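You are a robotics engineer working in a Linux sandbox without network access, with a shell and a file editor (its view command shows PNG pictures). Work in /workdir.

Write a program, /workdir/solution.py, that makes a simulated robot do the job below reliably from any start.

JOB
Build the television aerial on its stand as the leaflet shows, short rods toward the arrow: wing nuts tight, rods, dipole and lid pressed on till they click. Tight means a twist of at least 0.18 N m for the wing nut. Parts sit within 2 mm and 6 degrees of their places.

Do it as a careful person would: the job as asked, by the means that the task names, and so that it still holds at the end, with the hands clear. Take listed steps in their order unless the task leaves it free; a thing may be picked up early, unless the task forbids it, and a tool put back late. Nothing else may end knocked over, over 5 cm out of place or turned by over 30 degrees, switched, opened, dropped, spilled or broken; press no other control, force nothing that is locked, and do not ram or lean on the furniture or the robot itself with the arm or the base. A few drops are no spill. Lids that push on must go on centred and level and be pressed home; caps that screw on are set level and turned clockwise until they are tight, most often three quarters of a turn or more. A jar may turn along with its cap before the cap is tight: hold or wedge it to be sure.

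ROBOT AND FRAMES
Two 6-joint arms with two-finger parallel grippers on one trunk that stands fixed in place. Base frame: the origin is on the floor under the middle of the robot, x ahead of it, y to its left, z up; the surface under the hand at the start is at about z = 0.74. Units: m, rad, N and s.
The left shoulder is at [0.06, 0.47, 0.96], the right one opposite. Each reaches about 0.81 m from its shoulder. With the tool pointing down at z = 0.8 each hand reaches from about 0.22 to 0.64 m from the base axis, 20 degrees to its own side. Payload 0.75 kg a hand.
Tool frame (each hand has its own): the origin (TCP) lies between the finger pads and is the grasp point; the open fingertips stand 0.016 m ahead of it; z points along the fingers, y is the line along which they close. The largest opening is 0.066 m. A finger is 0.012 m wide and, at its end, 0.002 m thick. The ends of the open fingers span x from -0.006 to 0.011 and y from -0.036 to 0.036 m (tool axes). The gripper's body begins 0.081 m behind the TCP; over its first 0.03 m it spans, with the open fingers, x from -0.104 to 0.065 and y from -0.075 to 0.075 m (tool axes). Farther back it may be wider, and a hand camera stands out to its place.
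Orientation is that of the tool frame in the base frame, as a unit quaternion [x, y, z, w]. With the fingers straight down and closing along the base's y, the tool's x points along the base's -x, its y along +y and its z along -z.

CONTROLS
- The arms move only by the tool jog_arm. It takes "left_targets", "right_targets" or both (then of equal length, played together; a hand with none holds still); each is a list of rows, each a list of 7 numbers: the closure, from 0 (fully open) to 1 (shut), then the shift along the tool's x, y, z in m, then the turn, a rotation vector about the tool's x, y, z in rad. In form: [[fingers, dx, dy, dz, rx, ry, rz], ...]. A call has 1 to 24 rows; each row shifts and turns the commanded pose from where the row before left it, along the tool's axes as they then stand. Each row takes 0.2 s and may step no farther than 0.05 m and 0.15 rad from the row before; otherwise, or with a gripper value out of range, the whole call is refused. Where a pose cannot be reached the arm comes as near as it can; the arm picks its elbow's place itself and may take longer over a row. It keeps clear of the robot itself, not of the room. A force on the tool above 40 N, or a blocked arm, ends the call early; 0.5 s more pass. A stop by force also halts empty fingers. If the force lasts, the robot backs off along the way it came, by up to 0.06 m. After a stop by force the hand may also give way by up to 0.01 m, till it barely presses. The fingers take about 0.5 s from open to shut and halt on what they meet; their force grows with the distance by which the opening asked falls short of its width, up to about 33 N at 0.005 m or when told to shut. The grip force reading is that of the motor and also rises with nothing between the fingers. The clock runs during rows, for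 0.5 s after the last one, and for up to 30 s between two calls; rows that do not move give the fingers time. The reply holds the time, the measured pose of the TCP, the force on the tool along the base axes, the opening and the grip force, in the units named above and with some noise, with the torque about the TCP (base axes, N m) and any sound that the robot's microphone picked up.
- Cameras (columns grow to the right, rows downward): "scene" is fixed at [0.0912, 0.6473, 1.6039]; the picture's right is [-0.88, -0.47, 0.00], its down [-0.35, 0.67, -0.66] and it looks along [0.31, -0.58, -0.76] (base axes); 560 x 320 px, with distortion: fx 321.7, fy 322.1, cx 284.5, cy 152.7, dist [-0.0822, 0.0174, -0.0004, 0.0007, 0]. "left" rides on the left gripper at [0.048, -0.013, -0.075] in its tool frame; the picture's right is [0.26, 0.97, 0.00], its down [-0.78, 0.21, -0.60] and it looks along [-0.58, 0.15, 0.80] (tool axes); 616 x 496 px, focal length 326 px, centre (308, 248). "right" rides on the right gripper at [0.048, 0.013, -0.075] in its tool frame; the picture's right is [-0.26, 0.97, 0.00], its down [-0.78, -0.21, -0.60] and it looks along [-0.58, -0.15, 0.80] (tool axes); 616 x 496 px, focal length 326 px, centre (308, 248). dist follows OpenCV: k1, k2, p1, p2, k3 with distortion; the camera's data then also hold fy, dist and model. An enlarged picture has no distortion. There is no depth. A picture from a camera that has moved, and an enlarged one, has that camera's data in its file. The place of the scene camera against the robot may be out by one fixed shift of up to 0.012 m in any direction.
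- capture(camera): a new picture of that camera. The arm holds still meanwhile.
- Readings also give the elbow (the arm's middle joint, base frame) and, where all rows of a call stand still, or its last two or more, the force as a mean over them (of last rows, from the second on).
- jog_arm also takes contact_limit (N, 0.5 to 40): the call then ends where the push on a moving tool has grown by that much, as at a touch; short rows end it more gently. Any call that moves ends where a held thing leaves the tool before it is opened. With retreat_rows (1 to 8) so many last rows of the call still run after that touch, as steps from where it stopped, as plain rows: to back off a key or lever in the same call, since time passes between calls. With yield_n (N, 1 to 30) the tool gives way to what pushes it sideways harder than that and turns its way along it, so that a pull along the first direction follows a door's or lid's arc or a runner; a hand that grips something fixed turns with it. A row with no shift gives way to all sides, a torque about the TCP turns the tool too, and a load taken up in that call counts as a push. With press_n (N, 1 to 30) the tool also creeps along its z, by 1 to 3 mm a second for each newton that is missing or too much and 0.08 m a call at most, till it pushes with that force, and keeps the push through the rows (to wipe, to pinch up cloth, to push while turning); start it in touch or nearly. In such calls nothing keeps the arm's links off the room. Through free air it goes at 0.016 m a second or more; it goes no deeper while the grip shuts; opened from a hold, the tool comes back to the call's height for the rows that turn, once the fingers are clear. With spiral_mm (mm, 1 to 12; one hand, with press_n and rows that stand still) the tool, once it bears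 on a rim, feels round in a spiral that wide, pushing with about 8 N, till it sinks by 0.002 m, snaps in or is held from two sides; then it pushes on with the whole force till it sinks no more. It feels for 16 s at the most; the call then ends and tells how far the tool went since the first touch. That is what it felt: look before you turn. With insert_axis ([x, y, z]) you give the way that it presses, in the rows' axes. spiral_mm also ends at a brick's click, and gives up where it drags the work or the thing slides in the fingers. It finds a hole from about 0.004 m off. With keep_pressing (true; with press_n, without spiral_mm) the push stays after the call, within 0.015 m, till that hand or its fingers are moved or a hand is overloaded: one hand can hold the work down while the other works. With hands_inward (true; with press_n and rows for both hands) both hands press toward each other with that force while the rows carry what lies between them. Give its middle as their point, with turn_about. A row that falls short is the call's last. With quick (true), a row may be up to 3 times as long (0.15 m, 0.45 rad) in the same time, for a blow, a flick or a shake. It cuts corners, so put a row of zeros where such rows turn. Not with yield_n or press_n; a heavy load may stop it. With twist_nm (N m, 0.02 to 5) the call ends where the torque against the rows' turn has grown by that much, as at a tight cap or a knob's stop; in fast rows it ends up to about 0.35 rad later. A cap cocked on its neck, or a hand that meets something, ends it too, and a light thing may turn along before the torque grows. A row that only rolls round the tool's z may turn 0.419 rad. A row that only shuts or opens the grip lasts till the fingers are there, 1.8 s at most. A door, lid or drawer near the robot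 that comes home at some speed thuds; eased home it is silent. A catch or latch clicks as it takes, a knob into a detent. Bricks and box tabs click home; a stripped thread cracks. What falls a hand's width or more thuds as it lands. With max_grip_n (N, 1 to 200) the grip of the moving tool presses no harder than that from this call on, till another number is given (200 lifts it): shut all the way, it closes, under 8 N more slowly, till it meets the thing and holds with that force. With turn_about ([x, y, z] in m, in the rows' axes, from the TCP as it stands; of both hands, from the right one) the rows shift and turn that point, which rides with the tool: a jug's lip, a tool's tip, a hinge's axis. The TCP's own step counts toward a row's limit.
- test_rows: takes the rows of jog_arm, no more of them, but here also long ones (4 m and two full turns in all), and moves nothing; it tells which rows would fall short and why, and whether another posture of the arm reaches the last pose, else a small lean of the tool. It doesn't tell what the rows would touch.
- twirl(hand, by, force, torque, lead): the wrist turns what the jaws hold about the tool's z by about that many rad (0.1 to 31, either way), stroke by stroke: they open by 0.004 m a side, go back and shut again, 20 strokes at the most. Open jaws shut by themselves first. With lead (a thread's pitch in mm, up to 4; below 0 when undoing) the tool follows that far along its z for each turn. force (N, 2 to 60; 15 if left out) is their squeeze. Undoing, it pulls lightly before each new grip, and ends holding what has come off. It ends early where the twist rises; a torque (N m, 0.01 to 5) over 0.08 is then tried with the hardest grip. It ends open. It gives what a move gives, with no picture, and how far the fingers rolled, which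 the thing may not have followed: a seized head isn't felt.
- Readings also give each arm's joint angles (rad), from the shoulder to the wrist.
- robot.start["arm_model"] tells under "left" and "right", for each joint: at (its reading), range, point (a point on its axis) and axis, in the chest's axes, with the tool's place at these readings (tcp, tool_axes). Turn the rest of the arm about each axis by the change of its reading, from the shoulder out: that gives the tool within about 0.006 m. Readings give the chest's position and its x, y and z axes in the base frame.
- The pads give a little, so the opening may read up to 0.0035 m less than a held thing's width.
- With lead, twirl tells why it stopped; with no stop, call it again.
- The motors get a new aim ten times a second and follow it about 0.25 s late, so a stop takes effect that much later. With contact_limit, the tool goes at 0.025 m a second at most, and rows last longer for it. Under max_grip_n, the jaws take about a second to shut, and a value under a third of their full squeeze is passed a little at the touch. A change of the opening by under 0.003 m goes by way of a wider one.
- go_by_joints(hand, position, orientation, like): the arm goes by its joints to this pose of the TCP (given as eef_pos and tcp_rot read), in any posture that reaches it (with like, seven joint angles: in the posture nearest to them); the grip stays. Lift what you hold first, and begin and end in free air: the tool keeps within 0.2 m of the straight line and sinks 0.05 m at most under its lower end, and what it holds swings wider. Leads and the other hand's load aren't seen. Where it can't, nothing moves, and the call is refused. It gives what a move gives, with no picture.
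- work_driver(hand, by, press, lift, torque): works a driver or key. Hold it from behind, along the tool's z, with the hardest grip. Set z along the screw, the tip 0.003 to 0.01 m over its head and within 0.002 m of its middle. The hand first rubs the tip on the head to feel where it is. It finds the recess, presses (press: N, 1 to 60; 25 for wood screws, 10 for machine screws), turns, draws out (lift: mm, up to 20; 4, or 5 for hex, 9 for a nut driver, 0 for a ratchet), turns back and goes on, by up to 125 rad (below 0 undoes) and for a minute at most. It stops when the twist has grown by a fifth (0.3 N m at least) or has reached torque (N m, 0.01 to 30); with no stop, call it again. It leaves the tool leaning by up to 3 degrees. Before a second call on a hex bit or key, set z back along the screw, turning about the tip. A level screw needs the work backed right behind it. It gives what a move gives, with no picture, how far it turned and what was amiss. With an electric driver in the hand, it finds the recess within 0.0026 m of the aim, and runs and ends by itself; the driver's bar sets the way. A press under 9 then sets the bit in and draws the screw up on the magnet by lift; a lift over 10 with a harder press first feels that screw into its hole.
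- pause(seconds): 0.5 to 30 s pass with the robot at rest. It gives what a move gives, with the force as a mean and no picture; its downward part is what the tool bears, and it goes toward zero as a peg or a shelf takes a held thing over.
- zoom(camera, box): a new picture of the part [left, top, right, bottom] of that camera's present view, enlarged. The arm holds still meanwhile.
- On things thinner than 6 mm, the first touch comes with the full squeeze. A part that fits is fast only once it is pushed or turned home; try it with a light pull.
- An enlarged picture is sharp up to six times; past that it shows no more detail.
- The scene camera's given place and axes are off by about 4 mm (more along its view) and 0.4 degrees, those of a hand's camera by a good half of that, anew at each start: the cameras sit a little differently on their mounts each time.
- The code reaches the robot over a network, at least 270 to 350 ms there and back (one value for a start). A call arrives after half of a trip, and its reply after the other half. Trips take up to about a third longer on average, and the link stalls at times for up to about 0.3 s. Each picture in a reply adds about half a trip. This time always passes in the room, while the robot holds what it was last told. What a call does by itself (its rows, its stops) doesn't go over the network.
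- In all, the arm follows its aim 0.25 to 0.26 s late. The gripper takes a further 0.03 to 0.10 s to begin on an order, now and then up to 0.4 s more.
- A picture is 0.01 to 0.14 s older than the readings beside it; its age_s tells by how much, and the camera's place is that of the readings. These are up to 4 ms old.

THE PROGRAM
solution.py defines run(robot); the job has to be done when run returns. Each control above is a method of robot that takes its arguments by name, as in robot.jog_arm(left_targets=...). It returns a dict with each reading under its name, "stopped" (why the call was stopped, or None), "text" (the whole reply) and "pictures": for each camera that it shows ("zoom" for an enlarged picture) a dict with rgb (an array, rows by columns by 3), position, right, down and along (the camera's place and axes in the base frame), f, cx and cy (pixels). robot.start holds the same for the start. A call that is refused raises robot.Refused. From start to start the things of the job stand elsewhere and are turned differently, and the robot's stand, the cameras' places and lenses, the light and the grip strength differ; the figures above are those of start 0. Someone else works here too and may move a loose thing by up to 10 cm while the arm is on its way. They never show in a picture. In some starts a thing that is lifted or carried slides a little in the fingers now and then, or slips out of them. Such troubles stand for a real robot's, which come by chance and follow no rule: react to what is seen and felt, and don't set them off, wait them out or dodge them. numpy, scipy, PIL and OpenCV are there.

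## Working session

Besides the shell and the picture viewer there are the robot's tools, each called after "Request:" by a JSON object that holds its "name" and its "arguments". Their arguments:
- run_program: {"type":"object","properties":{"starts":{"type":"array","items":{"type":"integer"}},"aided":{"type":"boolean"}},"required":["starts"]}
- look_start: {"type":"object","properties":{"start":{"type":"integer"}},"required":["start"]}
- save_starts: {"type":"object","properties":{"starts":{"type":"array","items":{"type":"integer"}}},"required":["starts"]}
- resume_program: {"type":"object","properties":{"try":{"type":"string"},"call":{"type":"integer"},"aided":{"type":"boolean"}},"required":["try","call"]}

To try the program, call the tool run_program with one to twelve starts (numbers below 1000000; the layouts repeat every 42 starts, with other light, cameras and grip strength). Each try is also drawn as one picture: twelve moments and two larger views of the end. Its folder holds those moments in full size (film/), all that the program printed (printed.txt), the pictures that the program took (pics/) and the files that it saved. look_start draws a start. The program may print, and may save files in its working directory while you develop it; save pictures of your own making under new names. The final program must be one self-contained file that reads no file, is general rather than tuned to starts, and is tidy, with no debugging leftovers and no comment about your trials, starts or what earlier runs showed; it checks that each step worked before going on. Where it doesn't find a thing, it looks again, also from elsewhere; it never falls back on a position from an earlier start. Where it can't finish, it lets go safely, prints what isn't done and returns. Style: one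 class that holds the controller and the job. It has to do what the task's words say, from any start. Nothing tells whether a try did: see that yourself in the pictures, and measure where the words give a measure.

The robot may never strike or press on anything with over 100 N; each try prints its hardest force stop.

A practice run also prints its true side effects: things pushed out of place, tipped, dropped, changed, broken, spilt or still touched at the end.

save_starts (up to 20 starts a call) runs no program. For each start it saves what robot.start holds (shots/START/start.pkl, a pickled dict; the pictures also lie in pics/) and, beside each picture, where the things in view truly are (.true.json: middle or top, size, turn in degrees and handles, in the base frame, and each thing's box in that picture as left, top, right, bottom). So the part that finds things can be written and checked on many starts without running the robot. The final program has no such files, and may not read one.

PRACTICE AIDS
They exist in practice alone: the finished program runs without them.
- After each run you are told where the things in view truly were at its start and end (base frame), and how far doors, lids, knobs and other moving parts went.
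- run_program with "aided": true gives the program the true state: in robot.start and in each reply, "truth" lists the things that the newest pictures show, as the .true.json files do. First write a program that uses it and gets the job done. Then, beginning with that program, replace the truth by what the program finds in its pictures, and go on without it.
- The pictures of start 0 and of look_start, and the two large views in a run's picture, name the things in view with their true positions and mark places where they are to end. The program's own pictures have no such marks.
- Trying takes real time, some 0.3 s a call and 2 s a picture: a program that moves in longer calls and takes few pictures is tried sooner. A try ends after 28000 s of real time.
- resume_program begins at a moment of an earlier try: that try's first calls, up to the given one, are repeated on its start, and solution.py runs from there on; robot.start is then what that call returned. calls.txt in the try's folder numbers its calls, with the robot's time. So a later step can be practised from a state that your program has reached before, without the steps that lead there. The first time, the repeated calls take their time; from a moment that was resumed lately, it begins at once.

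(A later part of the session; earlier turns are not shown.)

Request:
{"name": "run_program", "arguments": {"starts": [1]}}

```text
start 1: the program ran to its end; ended at 8 s after 10 calls; force stops 0; side effects: none; picture: runs/004_start1/film.png
truly, at the start (base frame, m): aerial stand middle [0.51, 0.015, 0.803], turned -90.0 degrees; aerial boom middle [0.335, 0.013, 0.761], turned -90.0 degrees; boom clamp middle [0.49, 0.24, 0.753], turned -161.0 degrees; reflector bracket middle [0.405, 0.23, 0.793], turned -90.0 degrees; balun board middle [0.623, -0.064, 0.757], turned -87.0 degrees; wing nut middle [0.584, 0.257, 0.756], turned 63.0 degrees; wing nut middle [0.592, 0.043, 0.756], turned -69.0 degrees; wing nut middle [0.633, 0.119, 0.756], turned 167.0 degrees; folded dipole middle [0.405, -0.13, 0.761], turned 0.0 degrees; dipole lid middle [0.55, -0.252, 0.759], turned 134.0 degrees; reflector rod middle [0.44, 0.486, 0.747], turned 92.0 degrees; reflector rod middle [0.495, 0.388, 0.758], turned -90.0 degrees; reflector rod middle [0.495, 0.341, 0.758], turned -90.0 degrees; long director rod middle [0.39, -0.311, 0.758], turned -90.0 degrees; long director rod middle [0.547, -0.448, 0.751], turned -128.0 degrees; medium director rod middle [0.39, -0.358, 0.758], turned -90.0 degrees
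truly, at the end (base frame, m): aerial stand middle [0.51, 0.015, 0.803], turned -90.0 degrees; aerial boom middle [0.335, 0.013, 0.761], turned -90.0 degrees; boom clamp middle [0.49, 0.24, 0.753], turned -161.0 degrees; reflector bracket middle [0.405, 0.23, 0.793], turned -90.0 degrees; balun board middle [0.623, -0.064, 0.757], turned -87.0 degrees; wing nut middle [0.584, 0.257, 0.756], turned 63.0 degrees; wing nut middle [0.633, 0.119, 0.756], turned 167.0 degrees; folded dipole middle [0.405, -0.13, 0.761], turned 0.0 degrees; dipole lid middle [0.55, -0.252, 0.759], turned 134.0 degrees; reflector rod middle [0.44, 0.486, 0.747], turned 92.0 degrees; reflector rod middle [0.495, 0.388, 0.758], turned -90.0 degrees; reflector rod middle [0.495, 0.341, 0.758], turned -90.0 degrees; long director rod middle [0.39, -0.311, 0.758], turned -90.0 degrees; long director rod middle [0.547, -0.448, 0.751], turned -128.0 degrees; medium director rod middle [0.39, -0.358, 0.758], turned -90.0 degrees; medium director rod middle [0.631, -0.347, 0.758], turned -96.0 degrees
time_s: 3.0
left_eef_pos: [0.5298, 0.0599, 1.0272]
left_tcp_rot: [0.115, 0.774, -0.094, 0.616]
left_force: [1.9, -1.7, 2.5]
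left_ft_torque: [-0.01, -0.04, 0.1]
left_gripper_width: 0.0661
left_gripper_force: 0.1
left_joint angles: [0.894, 0.449, 0.0, 1.58, -1.85, 0.604, 2.058]
left_elbow: [0.1752, 0.327, 1.2025]
right_eef_pos: [0.3248, -0.1425, 1.0536]
right_tcp_rot: [-0.002, 1.0, -0.005, -0.003]
right_force: [-1.0, -1.6, -0.5]
right_ft_torque: [0.07, -0.01, 0.02]
right_gripper_width: 0.0662
right_gripper_force: 0.0
right_joint angles: [0.892, 0.22, 0.0, 1.306, -0.002, 1.627, 0.888]
right_elbow: [0.1391, -0.376, 1.2402]
chest position: [0.0001, -0.0, 0.9599]
chest axes: [[1.0, 0.0, 0.0], [0.0, 1.0, 0.0], [0.0, 0.0, 1.0]]
```

```bash
cd /workdir; python3 -c "
import cv2,numpy as np,glob
fs=sorted(glob.glob('runs/004_start1/pics/*zoom.png'))
ims=[cv2.imread(f) for f in fs]; print([i.shape for i in ims])
a=np.vstack([np.hstack(ims[:4]),np.hstack(ims[4:])])
cv2.imwrite('tmp/a.png',a[::-1,::-1])
"
```

```text
[(496, 616, 3), (496, 616, 3), (496, 616, 3), (496, 616, 3), (496, 616, 3), (496, 616, 3), (496, 616, 3), (496, 616, 3)]
```

View /workdir/tmp/a.png

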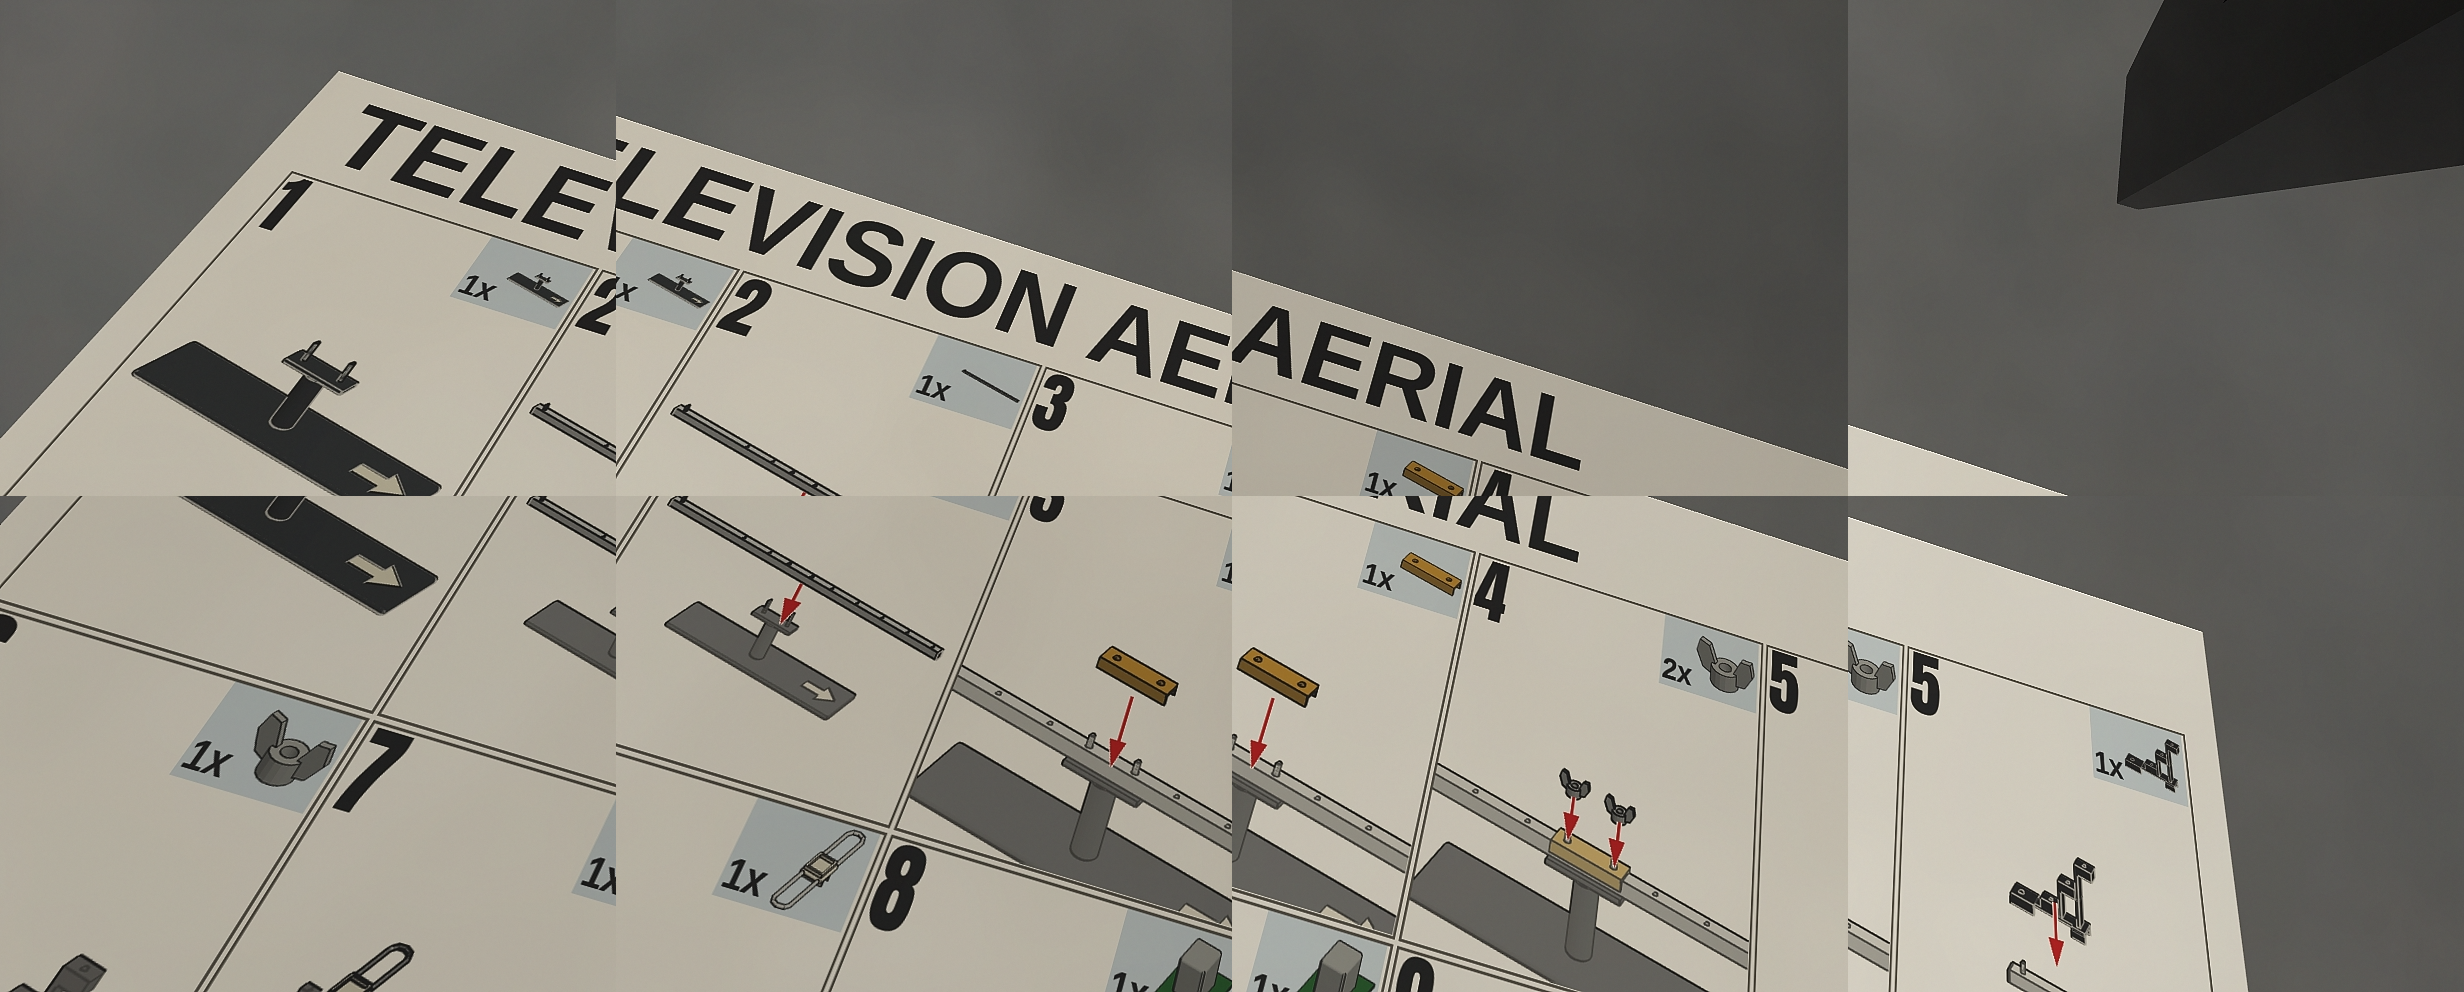

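View /workdir/runs/004_start1/pics/002_left.png

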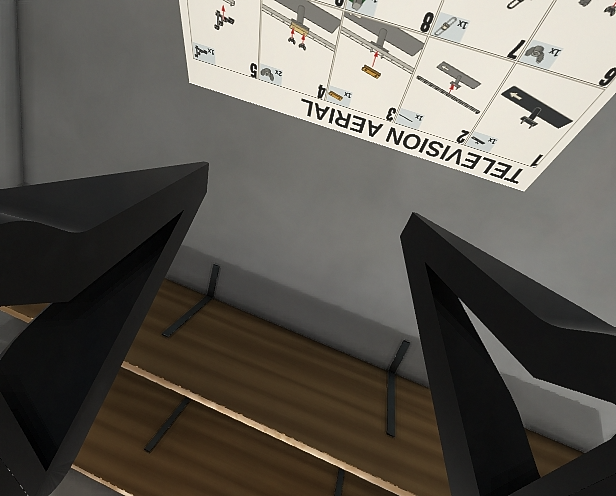

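```bash
cd /workdir; cat > solution.py <<'E'
import numpy as np, cv2
from scipy.spatial.transform import Rotation as Rot

def run(robot):
    r = robot.start
    R0 = np.array([[-1,0,0],[0,1,0],[0,0,-1.]])
    R = Rot.from_rotvec([0,-1.0,0]).as_matrix() @ R0
    R = Rot.from_rotvec([0,0,-0.2]).as_matrix() @ R
    r = robot.go_by_joints(hand='left', position=[0.47,0.04,1.0], orientation=Rot.from_matrix(R).as_quat().tolist())
    r = robot.capture(camera='left')
    for y in (0,65,130):
        for x in (170,260,350,440):
            r = robot.zoom(camera='left', box=[x,y,x+103,y+83])
E
```

```text
(no output)
```

Request:
{"name": "run_program", "arguments": {"starts": [1]}}

```text
start 1: the program ran to its end; ended at 9 s after 14 calls; force stops 0; side effects: none; picture: runs/005_start1/film.png
truly, at the start (base frame, m): aerial stand middle [0.51, 0.015, 0.803], turned -90.0 degrees; aerial boom middle [0.335, 0.013, 0.761], turned -90.0 degrees; boom clamp middle [0.49, 0.24, 0.753], turned -161.0 degrees; reflector bracket middle [0.405, 0.23, 0.793], turned -90.0 degrees; balun board middle [0.623, -0.064, 0.757], turned -87.0 degrees; wing nut middle [0.584, 0.257, 0.756], turned 63.0 degrees; wing nut middle [0.592, 0.043, 0.756], turned -69.0 degrees; wing nut middle [0.633, 0.119, 0.756], turned 167.0 degrees; folded dipole middle [0.405, -0.13, 0.761], turned 0.0 degrees; dipole lid middle [0.55, -0.252, 0.759], turned 134.0 degrees; reflector rod middle [0.44, 0.486, 0.747], turned 92.0 degrees; reflector rod middle [0.495, 0.388, 0.758], turned -90.0 degrees; reflector rod middle [0.495, 0.341, 0.758], turned -90.0 degrees; long director rod middle [0.39, -0.311, 0.758], turned -90.0 degrees; long director rod middle [0.547, -0.448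, 0.751], turned -128.0 degrees; medium director rod middle [0.39, -0.358, 0.758], turned -90.0 degrees
truly, at the end (base frame, m): aerial stand middle [0.51, 0.015, 0.803], turned -90.0 degrees; aerial boom middle [0.335, 0.013, 0.761], turned -90.0 degrees; boom clamp middle [0.49, 0.24, 0.753], turned -161.0 degrees; reflector bracket middle [0.405, 0.23, 0.793], turned -90.0 degrees; balun board middle [0.623, -0.064, 0.757], turned -87.0 degrees; wing nut middle [0.584, 0.257, 0.756], turned 63.0 degrees; wing nut middle [0.633, 0.119, 0.756], turned 167.0 degrees; folded dipole middle [0.405, -0.13, 0.761], turned 0.0 degrees; dipole lid middle [0.55, -0.252, 0.759], turned 134.0 degrees; reflector rod middle [0.44, 0.486, 0.747], turned 92.0 degrees; reflector rod middle [0.495, 0.388, 0.758], turned -90.0 degrees; reflector rod middle [0.495, 0.341, 0.758], turned -90.0 degrees; long director rod middle [0.39, -0.311, 0.758], turned -90.0 degrees; long director rod middle [0.547, -0.448, 0.751], turned -128.0 degrees; medium director rod middle [0.39, -0.358, 0.758], turned -90.0 degrees; medium director rod middle [0.631, -0.347, 0.758], turned -96.0 degrees
```

```bash
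cd /workdir; cat > stitch.py <<'E'
import cv2,numpy as np,glob,json,sys
d=sys.argv[1]
fs=sorted(glob.glob(d+'/pics/*zoom.png'))
K=6
can=np.zeros((496*K,616*K,3),np.uint8)
for f in fs:
    j=json.load(open(f[:-3]+'json')); im=cv2.imread(f)
    s=326.1*K/j['f']
    M=np.array([[s,0,308*K-s*j['cx']],[0,s,248*K-s*j['cy']]])
    w=cv2.warpAffine(im,M,can.shape[1::-1]); m=cv2.warpAffine(np.ones(im.shape[:2],np.uint8),M,can.shape[1::-1],flags=cv2.INTER_NEAREST)
    m=cv2.erode(m,np.ones((3,3)))
    can[m>0]=w[m>0]
ys,xs=np.nonzero(can.max(2))
cv2.imwrite('tmp/a.png',can[ys.min():ys.max(),xs.min():xs.max()][::-1,::-1])
E
python3 stitch.py runs/005_start1
```

```text
(no output)
```

View /workdir/tmp/a.png

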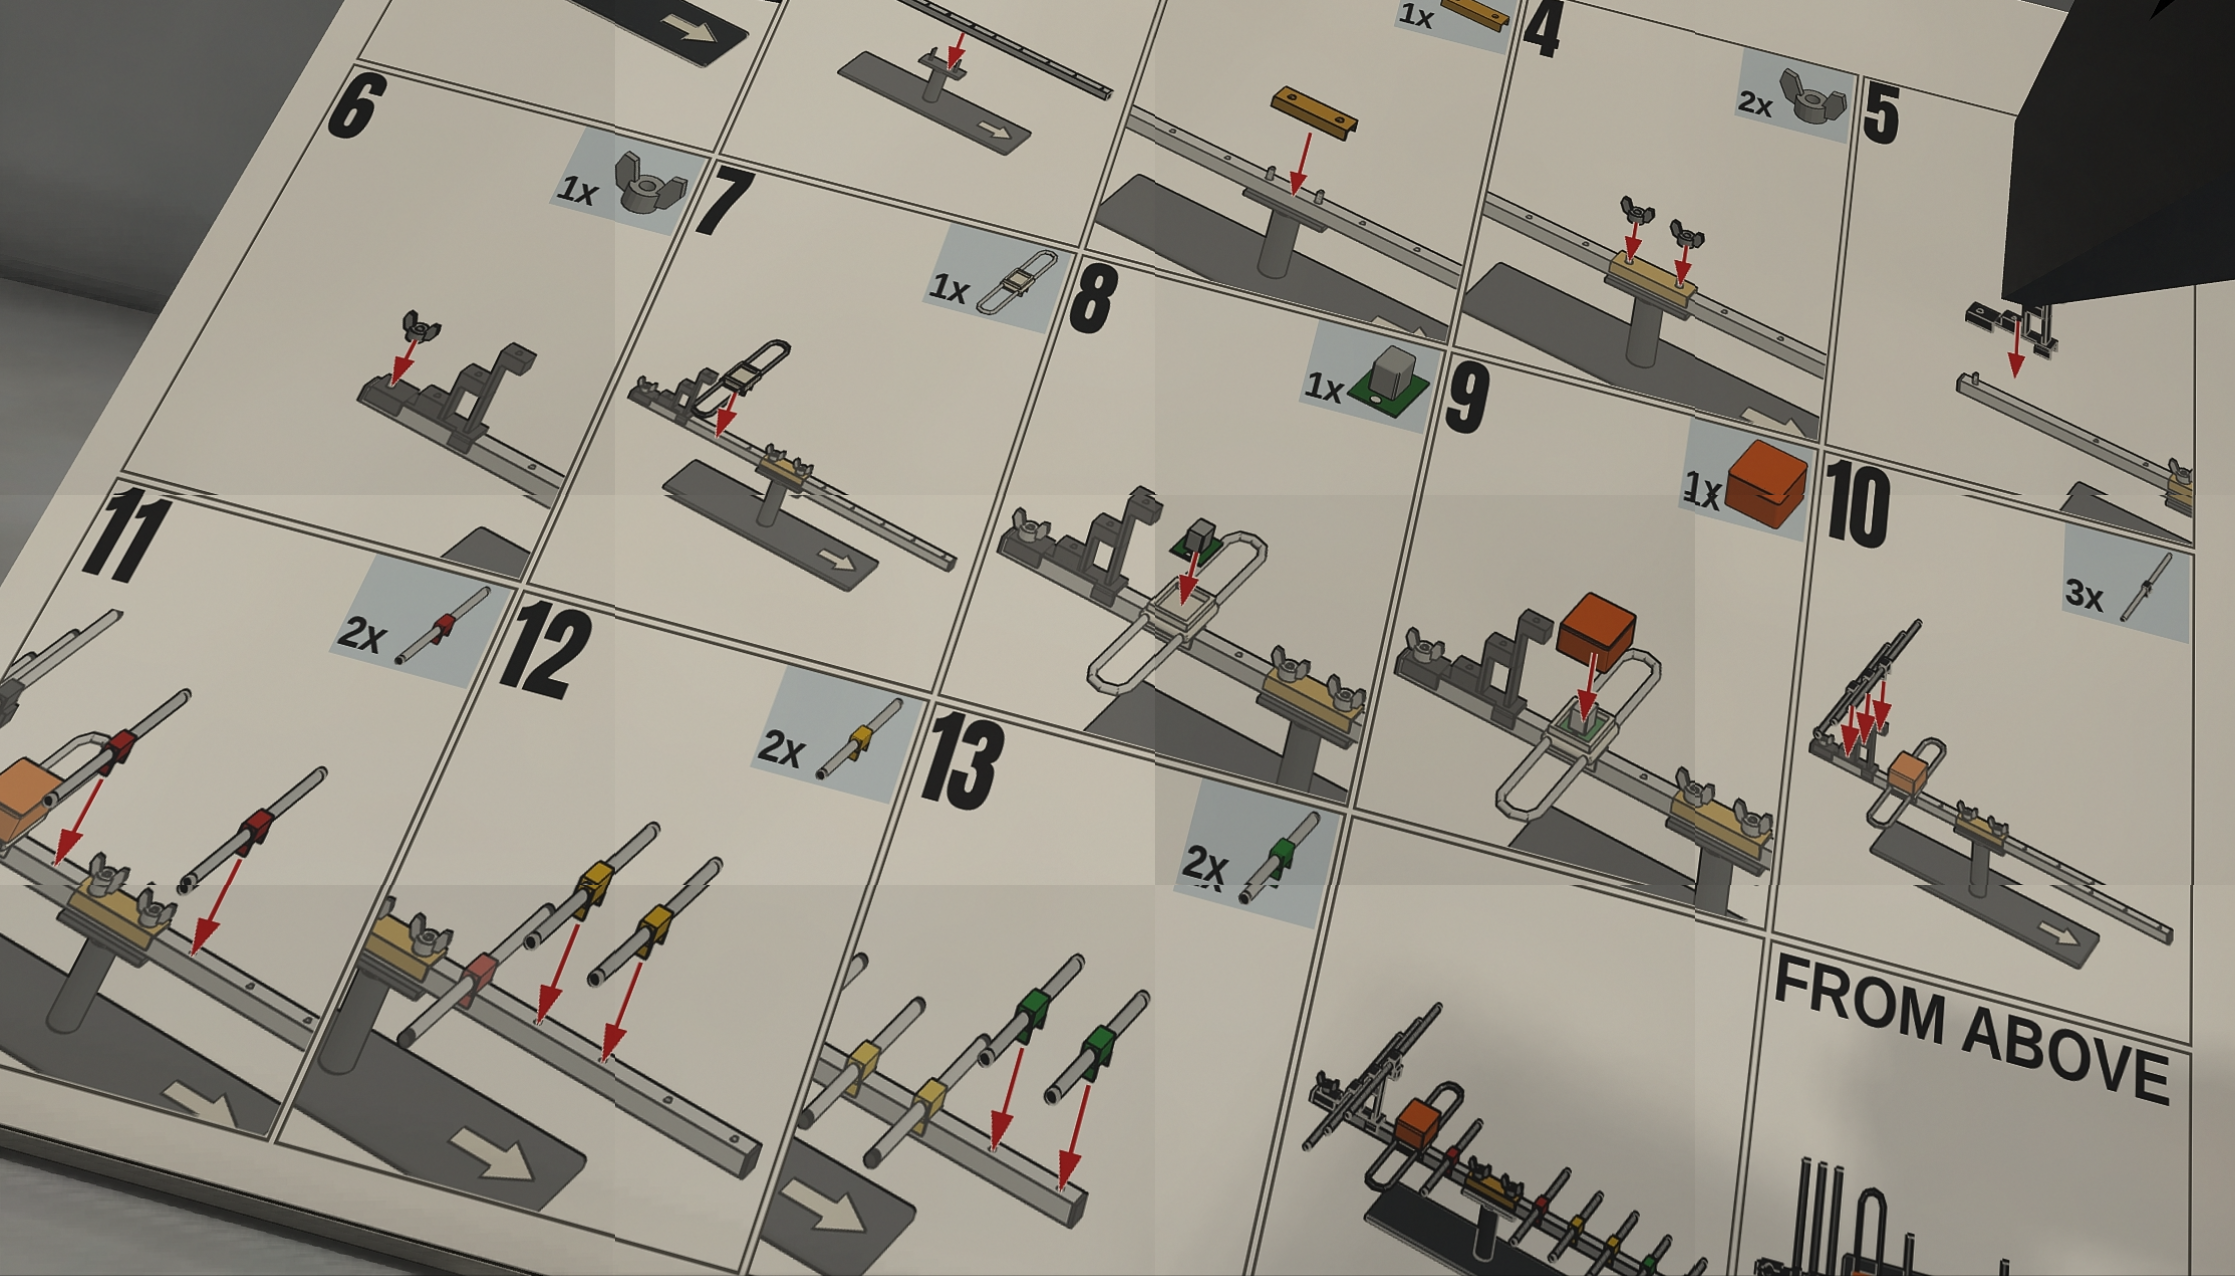

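```bash
cd /workdir; python3 - <<'E'
import json,pickle,numpy as np
import collections
by=collections.defaultdict(list)
for i in range(20):
    th={}
    for c in ['scene','left','right']:
        for t in json.load(open(f'/workdir/shots/{i}/pics/000_{c}.true.json'))['things']:
            th[(t['name'],tuple(t['centre']))]=t
    for k in sorted(th): t=th[k]; by[t['name']].append((i,t['centre'],t['yaw'],t['tilt']))
    d=pickle.load(open(f'shots/{i}/start.pkl','rb'))
    print(i,d['left_eef_pos'],d['right_eef_pos'],d['pictures']['scene']['position'],d['pictures']['scene']['f'],d['pictures']['left']['f'],d['pictures']['right']['f'],d['pictures']['left']['rgb'].shape,d['chest position'],d['arm_model']['left']['point'][1], [k for k in d['pictures']['left'] if k not in ('rgb','position','right','down','along','f','cx','cy','age_s')])
for n in by:
    print(n,len(by[n]))
    print('   ',' | '.join(f"{i}:{c[0]:.2f},{c[1]:.2f},{c[2]:.3f} {y:.0f}"+(f' T{t}' if t else '') for i,c,y,t in by[n]))
E
```

```text
0 [0.4055, 0.1016, 0.9646] [0.4181, -0.3638, 1.0724] [0.0912 0.6473 1.6039] 321.7 326.1 326.1 (496, 616, 3) [-0.0001, 0.0003, 0.96] [0.06, 0.47, 0.0] []
1 [0.3273, 0.1357, 1.0083] [0.3245, -0.1423, 1.0534] [0.251  0.8458 1.4143] 318.7 326.1 326.1 (496, 616, 3) [0.0001, -0.0, 0.9599] [0.06, 0.47, 0.0] []
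2 [0.3518, 0.2263, 1.0323] [0.3451, -0.0762, 0.9641] [0.139  0.9292 1.4254] 351.4 326.1 326.1 (496, 616, 3) [-0.0001, 0.0001, 0.96] [0.06, 0.47, 0.0] []
3 [0.2851, 0.0538, 1.0441] [0.4099, -0.2208, 0.9906] [0.1459 0.7412 1.4584] 328.9 326.1 326.1 (496, 616, 3) [-0.0001, -0.0001, 0.9599] [0.06, 0.47, 0.0] []
4 [0.3436, 0.0871, 0.9941] [0.3196, -0.1536, 1.032] [0.0533 0.6526 1.6372] 277.8 326.1 326.1 (496, 616, 3) [-0.0001, -0.0002, 0.96] [0.06, 0.47, 0.0] []
5 [0.2626, 0.1234, 1.0832] [0.3548, -0.2213, 1.039] [-0.2266  0.7654  1.7992] 417.5 326.1 326.1 (496, 616, 3) [-0.0001, -0.0001, 0.96] [0.06, 0.47, 0.0] []
6 [0.2614, 0.1257, 1.091] [0.3662, -0.202, 1.0154] [ 0.2661 -0.5901  1.6692] 295.2 326.1 326.1 (496, 616, 3) [0.0, -0.0, 0.96] [0.06, 0.47, 0.0] []
7 [0.3421, 0.0905, 1.0161] [0.3252, -0.1393, 1.0391] [0.4223 0.9278 1.4274] 318.7 326.1 326.1 (496, 616, 3) [0.0001, -0.0, 0.9599] [0.06, 0.47, 0.0] []
8 [0.3234, 0.1441, 1.0212] [0.2763, -0.0869, 1.0871] [ 0.2642 -0.6042  1.6731] 274.2 326.1 326.1 (496, 616, 3) [0.0001, -0.0001, 0.9602] [0.06, 0.47, 0.0] []
9 [0.3316, 0.125, 1.0251] [0.3118, -0.1666, 1.0859] [-0.1474  0.5551  1.9829] 417.5 326.1 326.1 (496, 616, 3) [0.0, 0.0, 0.9599] [0.06, 0.47, 0.0] []
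10 [0.3251, 0.1406, 1.0305] [0.3263, -0.1386, 1.0589] [-0.0349  0.8803  1.7467] 417.5 326.1 326.1 (496, 616, 3) [-0.0, 0.0, 0.96] [0.06, 0.47, 0.0] []
11 [0.3476, 0.233, 1.0866] [0.2795, -0.0773, 1.0777] [0.0701 0.8575 1.4768] 350.6 326.1 326.1 (496, 616, 3) [-0.0002, -0.0002, 0.96] [0.06, 0.47, 0.0] []
12 [0.3292, 0.1315, 1.0493] [0.2743, -0.0928, 1.0659] [-0.3629  0.981   1.593 ] 417.5 326.1 326.1 (496, 616, 3) [-0.0001, 0.0001, 0.9601] [0.06, 0.47, 0.0] []
13 [0.3135, 0.1643, 1.0675] [0.2709, -0.1035, 1.0724] [0.2051 0.8917 1.474 ] 341.2 326.1 326.1 (496, 616, 3) [0.0001, 0.0, 0.9601] [0.06, 0.47, 0.0] []
14 [0.3415, 0.0933, 0.9986] [0.317, -0.1577, 1.091] [-0.1787  0.9523  2.2209] 417.5 326.1 326.1 (496, 616, 3) [-0.0002, 0.0001, 0.9601] [0.06, 0.47, 0.0] []
15 [0.3524, 0.0323, 0.965] [0.4072, -0.3635, 1.0038] [0.2048 0.3009 1.8868] 275.3 326.1 326.1 (496, 616, 3) [0.0001, 0.0001, 0.9599] [0.06, 0.47, 0.0] []
16 [0.3366, 0.1115, 1.0254] [0.3972, -0.3164, 1.0847] [0.092  0.3373 1.7599] 349.8 326.1 326.1 (496, 616, 3) [-0.0, -0.0, 0.9599] [0.06, 0.47, 0.0] []
17 [0.3302, 0.129, 1.0358] [0.2731, -0.0966, 1.0719] [-0.3731  0.9445  2.199 ] 417.5 326.1 326.1 (496, 616, 3) [0.0001, 0.0001, 0.9601] [0.06, 0.47, 0.0] []
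18 [0.3268, 0.1372, 0.9938] [0.3478, -0.2325, 1.0465] [-0.5207  0.8748  2.0001] 417.5 326.1 326.1 (496, 616, 3) [-0.0, -0.0001, 0.96] [0.06, 0.47, 0.0] []
19 [0.3785, 0.1778, 1.0074] [0.3312, -0.1255, 0.9893] [-0.01    1.1465  1.5891] 417.5 326.1 326.1 (496, 616, 3) [0.0002, -0.0003, 0.9602] [0.06, 0.47, 0.0] []
aerial boom 20
    0:0.33,-0.03,0.761 -91 | 1:0.34,0.01,0.761 -90 | 2:0.28,0.11,0.761 -90 | 3:0.28,0.01,0.761 -90 | 4:0.34,0.06,0.761 -90 | 5:0.28,0.01,0.761 -90 | 6:0.33,0.07,0.761 -91 | 7:0.34,0.06,0.761 -90 | 8:0.34,0.06,0.761 -90 | 9:0.27,0.05,0.761 90 | 10:0.34,0.01,0.761 -90 | 11:0.28,0.11,0.761 -90 | 12:0.28,0.06,0.761 -90 | 13:0.28,0.12,0.761 -90 | 14:0.34,-0.04,0.761 -90 | 15:0.28,-0.04,0.761 -90 | 16:0.34,-0.09,0.761 -90 | 17:0.28,0.11,0.761 -90 | 18:0.34,0.01,0.761 -90 | 19:0.34,0.06,0.761 -90
aerial stand 20
    0:0.51,-0.03,0.803 -91 | 1:0.51,0.01,0.803 -90 | 2:0.46,0.12,0.803 -90 | 3:0.46,0.01,0.803 -90 | 4:0.51,0.07,0.803 -90 | 5:0.46,0.01,0.803 -90 | 6:0.51,0.07,0.803 -91 | 7:0.51,0.08,0.803 -91 | 8:0.51,0.07,0.803 -90 | 9:0.46,0.01,0.803 -90 | 10:0.51,0.01,0.803 -90 | 11:0.46,0.12,0.803 -90 | 12:0.44,0.04,0.803 92 | 13:0.45,0.12,0.803 -90 | 14:0.51,-0.04,0.803 -90 | 15:0.48,-0.01,0.803 -99 | 16:0.51,-0.09,0.803 -90 | 17:0.46,0.12,0.803 -90 | 18:0.51,0.01,0.803 -90 | 19:0.51,0.07,0.803 -90
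balun board 19
    0:0.42,-0.40,0.757 11 | 1:0.62,-0.06,0.757 -87 | 2:0.58,0.10,0.757 -14 | 3:0.58,-0.21,0.757 -100 | 4:0.49,-0.49,0.750 91 | 5:0.58,-0.06,0.757 146 | 6:0.44,-0.34,0.757 117 | 7:0.60,-0.35,0.757 -145 | 8:0.59,0.03,0.757 -115 | 9:0.58,-0.15,0.757 142 | 10:0.57,-0.30,0.757 -155 | 11:0.56,0.08,0.757 -159 | 12:0.53,-0.15,0.757 173 | 13:0.56,0.08,0.757 -46 | 14:0.60,-0.05,0.757 79 | 15:0.60,-0.31,0.757 111 | 17:0.58,-0.13,0.757 125 | 18:0.63,-0.25,0.757 7 | 19:0.62,-0.22,0.757 155
boom clamp 20
    0:0.60,-0.01,0.753 66 | 1:0.49,0.24,0.753 -161 | 2:0.34,0.21,0.753 -95 | 3:0.35,0.09,0.753 -90 | 4:0.60,0.11,0.753 -81 | 5:0.54,0.10,0.753 -77 | 6:0.63,0.10,0.753 -110 | 7:0.40,0.11,0.753 100 | 8:0.63,0.15,0.753 -119 | 9:0.36,0.12,0.753 -22 | 10:0.58,0.08,0.753 -89 | 11:0.35,0.19,0.753 -90 | 12:0.33,0.13,0.753 109 | 13:0.55,0.01,0.753 -28 | 14:0.48,0.17,0.753 -171 | 15:0.44,0.28,0.753 74 | 16:0.61,0.04,0.753 157 | 17:0.35,0.19,0.753 -90 | 18:0.40,0.12,0.753 -4 | 19:0.29,0.20,0.749 -81 T20
dipole lid 20
    0:0.57,-0.28,0.759 -44 | 1:0.55,-0.25,0.759 134 | 2:0.58,-0.06,0.759 -175 | 3:0.55,-0.13,0.759 150 | 4:0.61,-0.05,0.759 -155 | 5:0.40,-0.51,0.752 -150 | 6:0.55,-0.14,0.759 129 | 7:0.57,-0.18,0.759 -92 | 8:0.50,-0.17,0.759 -90 | 9:0.53,-0.48,0.752 53 | 10:0.47,-0.20,0.759 -176 | 11:0.55,-0.07,0.759 41 | 12:0.45,-0.17,0.759 -90 | 13:0.59,-0.27,0.759 140 | 14:0.48,-0.29,0.759 -61 | 15:0.45,-0.28,0.759 -90 | 16:0.50,-0.36,0.759 9 | 17:0.46,-0.10,0.759 95 | 18:0.48,-0.22,0.759 154 | 19:0.53,-0.23,0.759 84
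folded dipole 20
    0:0.40,-0.17,0.761 -1 | 1:0.41,-0.13,0.761 0 | 2:0.35,-0.03,0.761 0 | 3:0.36,-0.10,0.761 7 | 4:0.41,-0.08,0.761 0 | 5:0.35,-0.13,0.761 0 | 6:0.40,-0.07,0.761 -1 | 7:0.41,-0.08,0.761 0 | 8:0.41,-0.08,0.761 0 | 9:0.35,-0.13,0.761 0 | 10:0.41,-0.13,0.761 0 | 11:0.35,-0.03,0.761 0 | 12:0.35,-0.08,0.761 0 | 13:0.35,-0.02,0.761 0 | 14:0.41,-0.18,0.761 0 | 15:0.35,-0.18,0.761 0 | 16:0.41,-0.23,0.761 0 | 17:0.35,-0.03,0.761 0 | 18:0.41,-0.13,0.761 0 | 19:0.40,-0.04,0.761 -8
long director rod 40
    0:0.38,-0.35,0.758 -91 | 0:0.64,-0.53,0.751 -8 | 1:0.39,-0.31,0.758 -90 | 1:0.55,-0.45,0.751 -128 | 2:0.34,-0.21,0.758 -90 | 2:0.61,-0.21,0.751 -3 | 3:0.43,-0.27,0.758 -88 | 3:0.51,-0.38,0.758 108 | 4:0.39,-0.26,0.758 -90 | 4:0.64,-0.37,0.758 -41 | 5:0.31,-0.47,0.751 176 | 5:0.57,-0.41,0.758 -93 | 6:0.38,-0.25,0.758 -91 | 6:0.59,-0.42,0.751 83 | 7:0.39,-0.26,0.758 -90 | 7:0.59,-0.43,0.751 103 | 8:0.39,-0.26,0.758 -90 | 8:0.62,-0.36,0.758 73 | 9:0.34,-0.31,0.758 -90 | 9:0.51,-0.41,0.758 -90 | 10:0.39,-0.31,0.758 -90 | 10:0.47,-0.39,0.758 -91 | 11:0.34,-0.21,0.758 -90 | 11:0.51,-0.33,0.756 33 T11 | 12:0.34,-0.26,0.758 -90 | 12:0.51,-0.35,0.758 -90 | 13:0.44,-0.43,0.751 -26 | 13:0.47,-0.23,0.758 154 | 14:0.39,-0.36,0.758 -90 | 14:0.63,-0.50,0.751 113 | 15:0.34,-0.36,0.758 -90 | 15:0.56,-0.41,0.758 89 | 16:0.50,-0.65,0.751 46 | 16:0.67,-0.47,0.756 68 T11 | 17:0.34,-0.21,0.758 -90 | 17:0.42,-0.30,0.758 95 | 18:0.39,-0.31,0.758 -90 | 18:0.60,-0.45,0.751 59 | 19:0.39,-0.26,0.758 -90 | 19:0.66,-0.45,0.751 -25
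medium director rod 24
    0:0.52,-0.53,0.751 -25 | 1:0.39,-0.36,0.758 -90 | 2:0.36,-0.25,0.758 -94 | 3:0.34,-0.36,0.758 -90 | 4:0.37,-0.47,0.751 86 | 4:0.48,-0.31,0.758 81 | 5:0.55,-0.27,0.758 -83 | 6:0.41,-0.41,0.751 89 | 7:0.39,-0.31,0.758 -90 | 8:0.38,-0.47,0.751 -93 | 8:0.41,-0.35,0.758 -60 | 9:0.34,-0.36,0.758 -90 | 10:0.39,-0.36,0.758 -90 | 11:0.34,-0.26,0.758 -90 | 12:0.64,-0.46,0.751 -89 | 13:0.33,-0.25,0.758 -90 | 14:0.45,-0.50,0.751 79 | 15:0.51,-0.48,0.758 -85 | 15:0.55,-0.58,0.751 87 | 16:0.45,-0.46,0.758 -88 | 16:0.66,-0.33,0.756 -96 T12 | 17:0.34,-0.26,0.758 -90 | 18:0.39,-0.36,0.758 -90 | 19:0.45,-0.43,0.751 100
reflector bracket 20
    0:0.40,0.19,0.793 -91 | 1:0.41,0.23,0.793 -90 | 2:0.35,0.33,0.793 -90 | 3:0.35,0.23,0.793 -90 | 4:0.41,0.28,0.793 -90 | 5:0.35,0.23,0.793 -90 | 6:0.40,0.29,0.793 -91 | 7:0.41,0.28,0.793 -90 | 8:0.41,0.28,0.793 -90 | 9:0.35,0.23,0.793 -90 | 10:0.41,0.23,0.793 -90 | 11:0.35,0.33,0.793 -90 | 12:0.35,0.28,0.793 -90 | 13:0.35,0.34,0.793 -90 | 14:0.41,0.18,0.793 -90 | 15:0.35,0.18,0.793 -90 | 16:0.41,0.13,0.793 -90 | 17:0.35,0.33,0.793 -90 | 18:0.41,0.23,0.793 -90 | 19:0.41,0.28,0.793 -90
reflector rod 60
    0:0.50,0.30,0.758 -91 | 0:0.50,0.35,0.758 -91 | 0:0.50,0.39,0.758 -91 | 1:0.44,0.49,0.747 92 T90 | 1:0.49,0.34,0.758 -90 | 1:0.49,0.39,0.758 -90 | 2:0.41,0.58,0.751 -90 | 2:0.45,0.44,0.758 -90 | 2:0.47,0.53,0.758 96 | 3:0.45,0.34,0.758 -90 | 3:0.45,0.43,0.758 -90 | 3:0.47,0.38,0.758 -89 | 4:0.43,0.54,0.751 91 | 4:0.49,0.44,0.758 -90 | 4:0.49,0.48,0.758 -90 | 5:0.45,0.34,0.758 -90 | 5:0.45,0.39,0.758 -90 | 5:0.45,0.43,0.758 -90 | 6:0.49,0.40,0.758 -91 | 6:0.49,0.45,0.758 -91 | 6:0.56,0.49,0.758 90 | 7:0.49,0.39,0.758 -90 | 7:0.49,0.48,0.758 -90 | 7:0.60,0.21,0.758 -175 | 8:0.49,0.39,0.758 -90 | 8:0.49,0.44,0.758 -90 | 8:0.49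,0.48,0.758 -90 | 9:0.45,0.34,0.758 -90 | 9:0.45,0.39,0.758 -90 | 9:0.45,0.43,0.758 -90 | 10:0.49,0.34,0.758 -90 | 10:0.49,0.39,0.758 -90 | 10:0.49,0.43,0.758 -90 | 11:0.42,0.55,0.758 -75 | 11:0.45,0.44,0.758 -90 | 11:0.45,0.49,0.758 -90 | 12:0.45,0.48,0.758 -90 | 12:0.48,0.52,0.751 94 | 12:0.54,0.43,0.758 92 | 13:0.44,0.50,0.758 -90 | 13:0.44,0.54,0.758 -90 | 13:0.57,0.44,0.758 94 | 14:0.49,0.29,0.758 -90 | 14:0.52,0.41,0.758 87 | 14:0.63,0.34,0.758 -84 | 15:0.43,0.43,0.751 94 | 15:0.45,0.34,0.758 -90 | 15:0.45,0.39,0.758 -90 | 16:0.44,0.25,0.758 93 | 16:0.49,0.29,0.758 -90 | 16:0.49,0.34,0.758 -90 | 17:0.45,0.54,0.758 -90 | 17:0.58,0.43,0.758 94 | 17:0.58,0.24,0.758 2 | 18:0.49,0.34,0.758 -90 | 18:0.49,0.39,0.758 -90 | 18:0.49,0.43,0.758 -90 | 19:0.49,0.39,0.758 -90 | 19:0.49,0.44,0.758 -90 | 19:0.56,0.51,0.758 -93
wing nut 57
    0:0.39,0.45,0.747 -179 T90 | 0:0.57,0.25,0.756 33 | 0:0.64,0.11,0.756 -73 | 1:0.58,0.26,0.756 63 | 1:0.59,0.04,0.756 -69 | 1:0.63,0.12,0.756 167 | 2:0.42,0.37,0.756 33 | 2:0.54,0.17,0.756 -105 | 2:0.59,0.34,0.756 28 | 3:0.49,0.29,0.756 89 | 3:0.53,-0.05,0.756 -32 | 3:0.59,0.18,0.756 -116 | 4:0.43,0.09,0.756 -143 | 4:0.64,0.25,0.756 37 | 5:0.37,0.05,0.756 38 | 5:0.51,0.28,0.756 -81 | 5:0.54,0.46,0.756 4 | 6:0.59,0.25,0.756 -15 | 6:0.63,0.20,0.756 0 | 6:0.74,0.30,0.749 -164 | 7:0.49,0.44,0.756 -81 | 7:0.54,0.54,0.747 175 T90 | 7:0.64,0.43,0.756 171 | 8:0.47,0.53,0.749 -77 | 8:0.62,0.26,0.756 67 | 9:0.50,0.31,0.756 10 | 9:0.56,0.15,0.756 14 | 9:0.59,0.10,0.756 143 | 10:0.28,0.06,0.747 -96 T90 | 10:0.29,0.15,0.752 177 T42 | 10:0.61,0.19,0.756 95 | 11:0.49,0.32,0.756 -62 | 11:0.54,0.12,0.756 173 | 11:0.54,0.23,0.756 159 | 12:0.51,0.34,0.756 -173 | 12:0.55,0.10,0.756 72 | 12:0.59,0.14,0.756 -5 | 13:0.48,0.58,0.751 -103 T14 | 13:0.50,0.34,0.756 8 |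 13:0.54,0.17,0.756 -92 | 14:0.47,0.24,0.756 -15 | 14:0.61,0.18,0.756 -118 | 14:0.61,0.11,0.756 103 | 15:0.36,0.30,0.756 17 | 15:0.59,0.25,0.756 -58 | 16:0.38,0.38,0.749 14 | 16:0.53,0.38,0.749 -36 | 16:0.67,0.18,0.749 -92 | 17:0.38,0.43,0.756 121 | 17:0.43,0.37,0.756 -168 | 17:0.53,0.25,0.756 99 | 18:0.30,0.16,0.756 112 | 18:0.38,0.08,0.756 134 | 18:0.58,0.22,0.756 168 | 19:0.52,0.28,0.756 -54 | 19:0.60,0.17,0.756 -76 | 19:0.64,0.32,0.756 -111
```

```bash
cd /workdir; which gcc g++ cc clang tcc; python3 - <<'E'
import pickle,numpy as np
from scipy.spatial.transform import Rotation as Rot
np.set_printoptions(precision=4,suppress=True,linewidth=200)
for s in (0,5,9):
  d=pickle.load(open(f'shots/{s}/start.pkl','rb'))
  for h in ('left','right'):
    m=d['arm_model'][h]
    P=np.array(m['point']);A=np.array(m['axis']);q=np.array(m['at'])
    tcp=np.array(m['tcp']);T=np.array(m['tool_axes']).T
    # bring to zero
    for i in range(6,-1,-1):
        if i==2: continue
        R=Rot.from_rotvec(-q[i]*A[i]/np.linalg.norm(A[i])).as_matrix()
        for k in range(i+1,7):
            P[k]=P[i]+R@(P[k]-P[i]);A[k]=R@A[k]
        tcp=P[i]+R@(tcp-P[i]);T=R@T
    print(s,h);print(np.hstack([P,A]));print(tcp,T.ravel())
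    print(np.array(d[h+'_elbow'])-np.array(m['point'][3])-[0,0,.96], np.array(d[h+'_eef_pos'])-np.array(m['tcp'])-[0,0,.96])
    p=d['pictures'][h]; Rt=Rot.from_quat(d[h+'_tcp_rot']).as_matrix()
    print(Rt.T@(p['position']-d[h+'_eef_pos']), (Rt.T@np.array([p['right'],p['down'],p['along']]).T).T.ravel())
E
```

```text
0 left
[[ 0.06    0.47   -0.048   0.      0.     -1.    ]
 [ 0.06    0.47   -0.      0.      1.      0.    ]
 [ 0.06    0.47   -0.      0.      0.      0.    ]
 [ 0.1196  0.4699  0.3     0.      1.      0.    ]
 [ 0.1195  0.47    0.5     0.      0.     -1.    ]
 [ 0.1195  0.47    0.6    -0.0001  1.     -0.    ]
 [ 0.1195  0.4701  0.7047  0.0001  0.     -1.    ]]
[0.1195 0.47   0.7997] [ 1.      0.0007 -0.0009 -0.0007  1.     -0.      0.0009  0.      1.    ]
[ 0.0003 -0.0013 -0.0004] [ 0.0001 -0.0001  0.    ]
[ 0.0474 -0.0116 -0.0754] [ 0.2547  0.9671 -0.0003 -0.7763  0.2043 -0.5964 -0.5766  0.1521  0.8027]
0 right
[[ 0.06   -0.47   -0.0481  0.      0.      1.    ]
 [ 0.06   -0.47   -0.     -0.      1.      0.    ]
 [ 0.06   -0.47   -0.      0.      0.      0.    ]
 [ 0.1195 -0.47    0.3001 -0.      1.      0.    ]
 [ 0.1196 -0.47    0.5001 -0.0001  0.      1.    ]
 [ 0.1195 -0.4699  0.6    -0.0001  1.      0.    ]
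 [ 0.1195 -0.4699  0.7049 -0.0001 -0.      1.    ]]
[ 0.1193 -0.47    0.7999] [ 1.     -0.0009 -0.0009  0.0009  1.     -0.      0.0009  0.      1.    ]
[-0.0007  0.0015 -0.0041] [ 0.0001  0.     -0.0001]
[ 0.0482  0.0119 -0.0751] [-0.257   0.9664 -0.0005 -0.7754 -0.2066 -0.5969 -0.5769 -0.153   0.8024]
5 left
[[ 0.06    0.47   -0.0481  0.      0.     -1.    ]
 [ 0.06    0.47   -0.     -0.      1.      0.    ]
 [ 0.06    0.47   -0.      0.      0.      0.    ]
 [ 0.1195  0.47    0.3    -0.      1.     -0.    ]
 [ 0.1195  0.47    0.5     0.      0.0001 -1.    ]
 [ 0.1195  0.47    0.6    -0.0001  1.      0.    ]
 [ 0.1195  0.47    0.7047 -0.0001  0.0001 -1.    ]]
[0.1194 0.47   0.7997] [ 1.      0.0007 -0.0007 -0.0006  1.     -0.0001  0.0007  0.0001  1.    ]
[-0.0021 -0.0021 -0.0004] [0.     0.0001 0.0001]
[ 0.0474 -0.0118 -0.075 ] [ 0.257   0.9663  0.0017 -0.7739  0.2069 -0.5986 -0.5787  0.1526  0.8012]
5 right
[[ 0.06   -0.47   -0.048   0.      0.      1.    ]
 [ 0.06   -0.47    0.      0.0001  1.      0.    ]
 [ 0.06   -0.47    0.      0.      0.      0.    ]
 [ 0.1196 -0.47    0.3     0.0001  1.      0.    ]
 [ 0.1195 -0.47    0.4999 -0.0001  0.      1.    ]
 [ 0.1195 -0.47    0.5999  0.0001  1.     -0.0001]
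 [ 0.1194 -0.47    0.7046 -0.0002  0.      1.    ]]
[ 0.1194 -0.47    0.7996] [ 1.     -0.0008 -0.001   0.0007  1.      0.      0.001  -0.      1.    ]
[ 0.0007  0.0004 -0.0015] [-0.0001  0.0002  0.    ]
[ 0.0478  0.012  -0.0749] [-0.2552  0.9669  0.001  -0.7763 -0.2043 -0.5964 -0.5764 -0.1529  0.8027]
9 left
[[ 0.06    0.47   -0.048   0.      0.     -1.    ]
 [ 0.06    0.47    0.      0.0001  1.      0.    ]
 [ 0.06    0.47    0.      0.      0.      0.    ]
 [ 0.1195  0.47    0.3     0.0001  1.     -0.    ]
 [ 0.1195  0.47    0.5    -0.0002  0.     -1.    ]
 [ 0.1195  0.47    0.6001  0.0001  1.      0.    ]
 [ 0.1195  0.47    0.7049 -0.0002 -0.     -1.    ]]
[0.1195 0.47   0.7998] [ 1.      0.0009 -0.0005 -0.0009  1.      0.      0.0005 -0.      1.    ]
[-0.0004 -0.0008  0.0001] [ 0.0001  0.     -0.    ]
[ 0.0469 -0.0126 -0.0751] [ 0.2559  0.9667 -0.0022 -0.7758  0.204  -0.5972 -0.5768  0.1546  0.8022]
9 right
[[ 0.06   -0.47   -0.0481  0.      0.      1.    ]
 [ 0.06   -0.47   -0.      0.      1.      0.    ]
 [ 0.06   -0.47   -0.      0.      0.      0.    ]
 [ 0.1196 -0.47    0.3     0.      1.     -0.    ]
 [ 0.1196 -0.47    0.5     0.0001 -0.      1.    ]
 [ 0.1196 -0.47    0.6     0.0001  1.     -0.    ]
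 [ 0.1196 -0.47    0.7048  0.0002 -0.      1.    ]]
[ 0.1196 -0.47    0.7998] [ 1.     -0.0007 -0.0006  0.0008  1.     -0.      0.0007  0.      1.    ]
[0.001  0.0006 0.0015] [-0.0001  0.     -0.0001]
[ 0.0482  0.0125 -0.075 ] [-0.2558  0.9668 -0.0009 -0.7756 -0.2056 -0.5966 -0.577  -0.1518  0.8025]which: no gcc in (/usr/local/sbin:/usr/local/bin:/usr/sbin:/usr/bin:/sbin:/bin)
which: no g++ in (/usr/local/sbin:/usr/local/bin:/usr/sbin:/usr/bin:/sbin:/bin)
which: no cc in (/usr/local/sbin:/usr/local/bin:/usr/sbin:/usr/bin:/sbin:/bin)
which: no clang in (/usr/local/sbin:/usr/local/bin:/usr/sbin:/usr/bin:/sbin:/bin)
which: no tcc in (/usr/local/sbin:/usr/local/bin:/usr/sbin:/usr/bin:/sbin:/bin)
```

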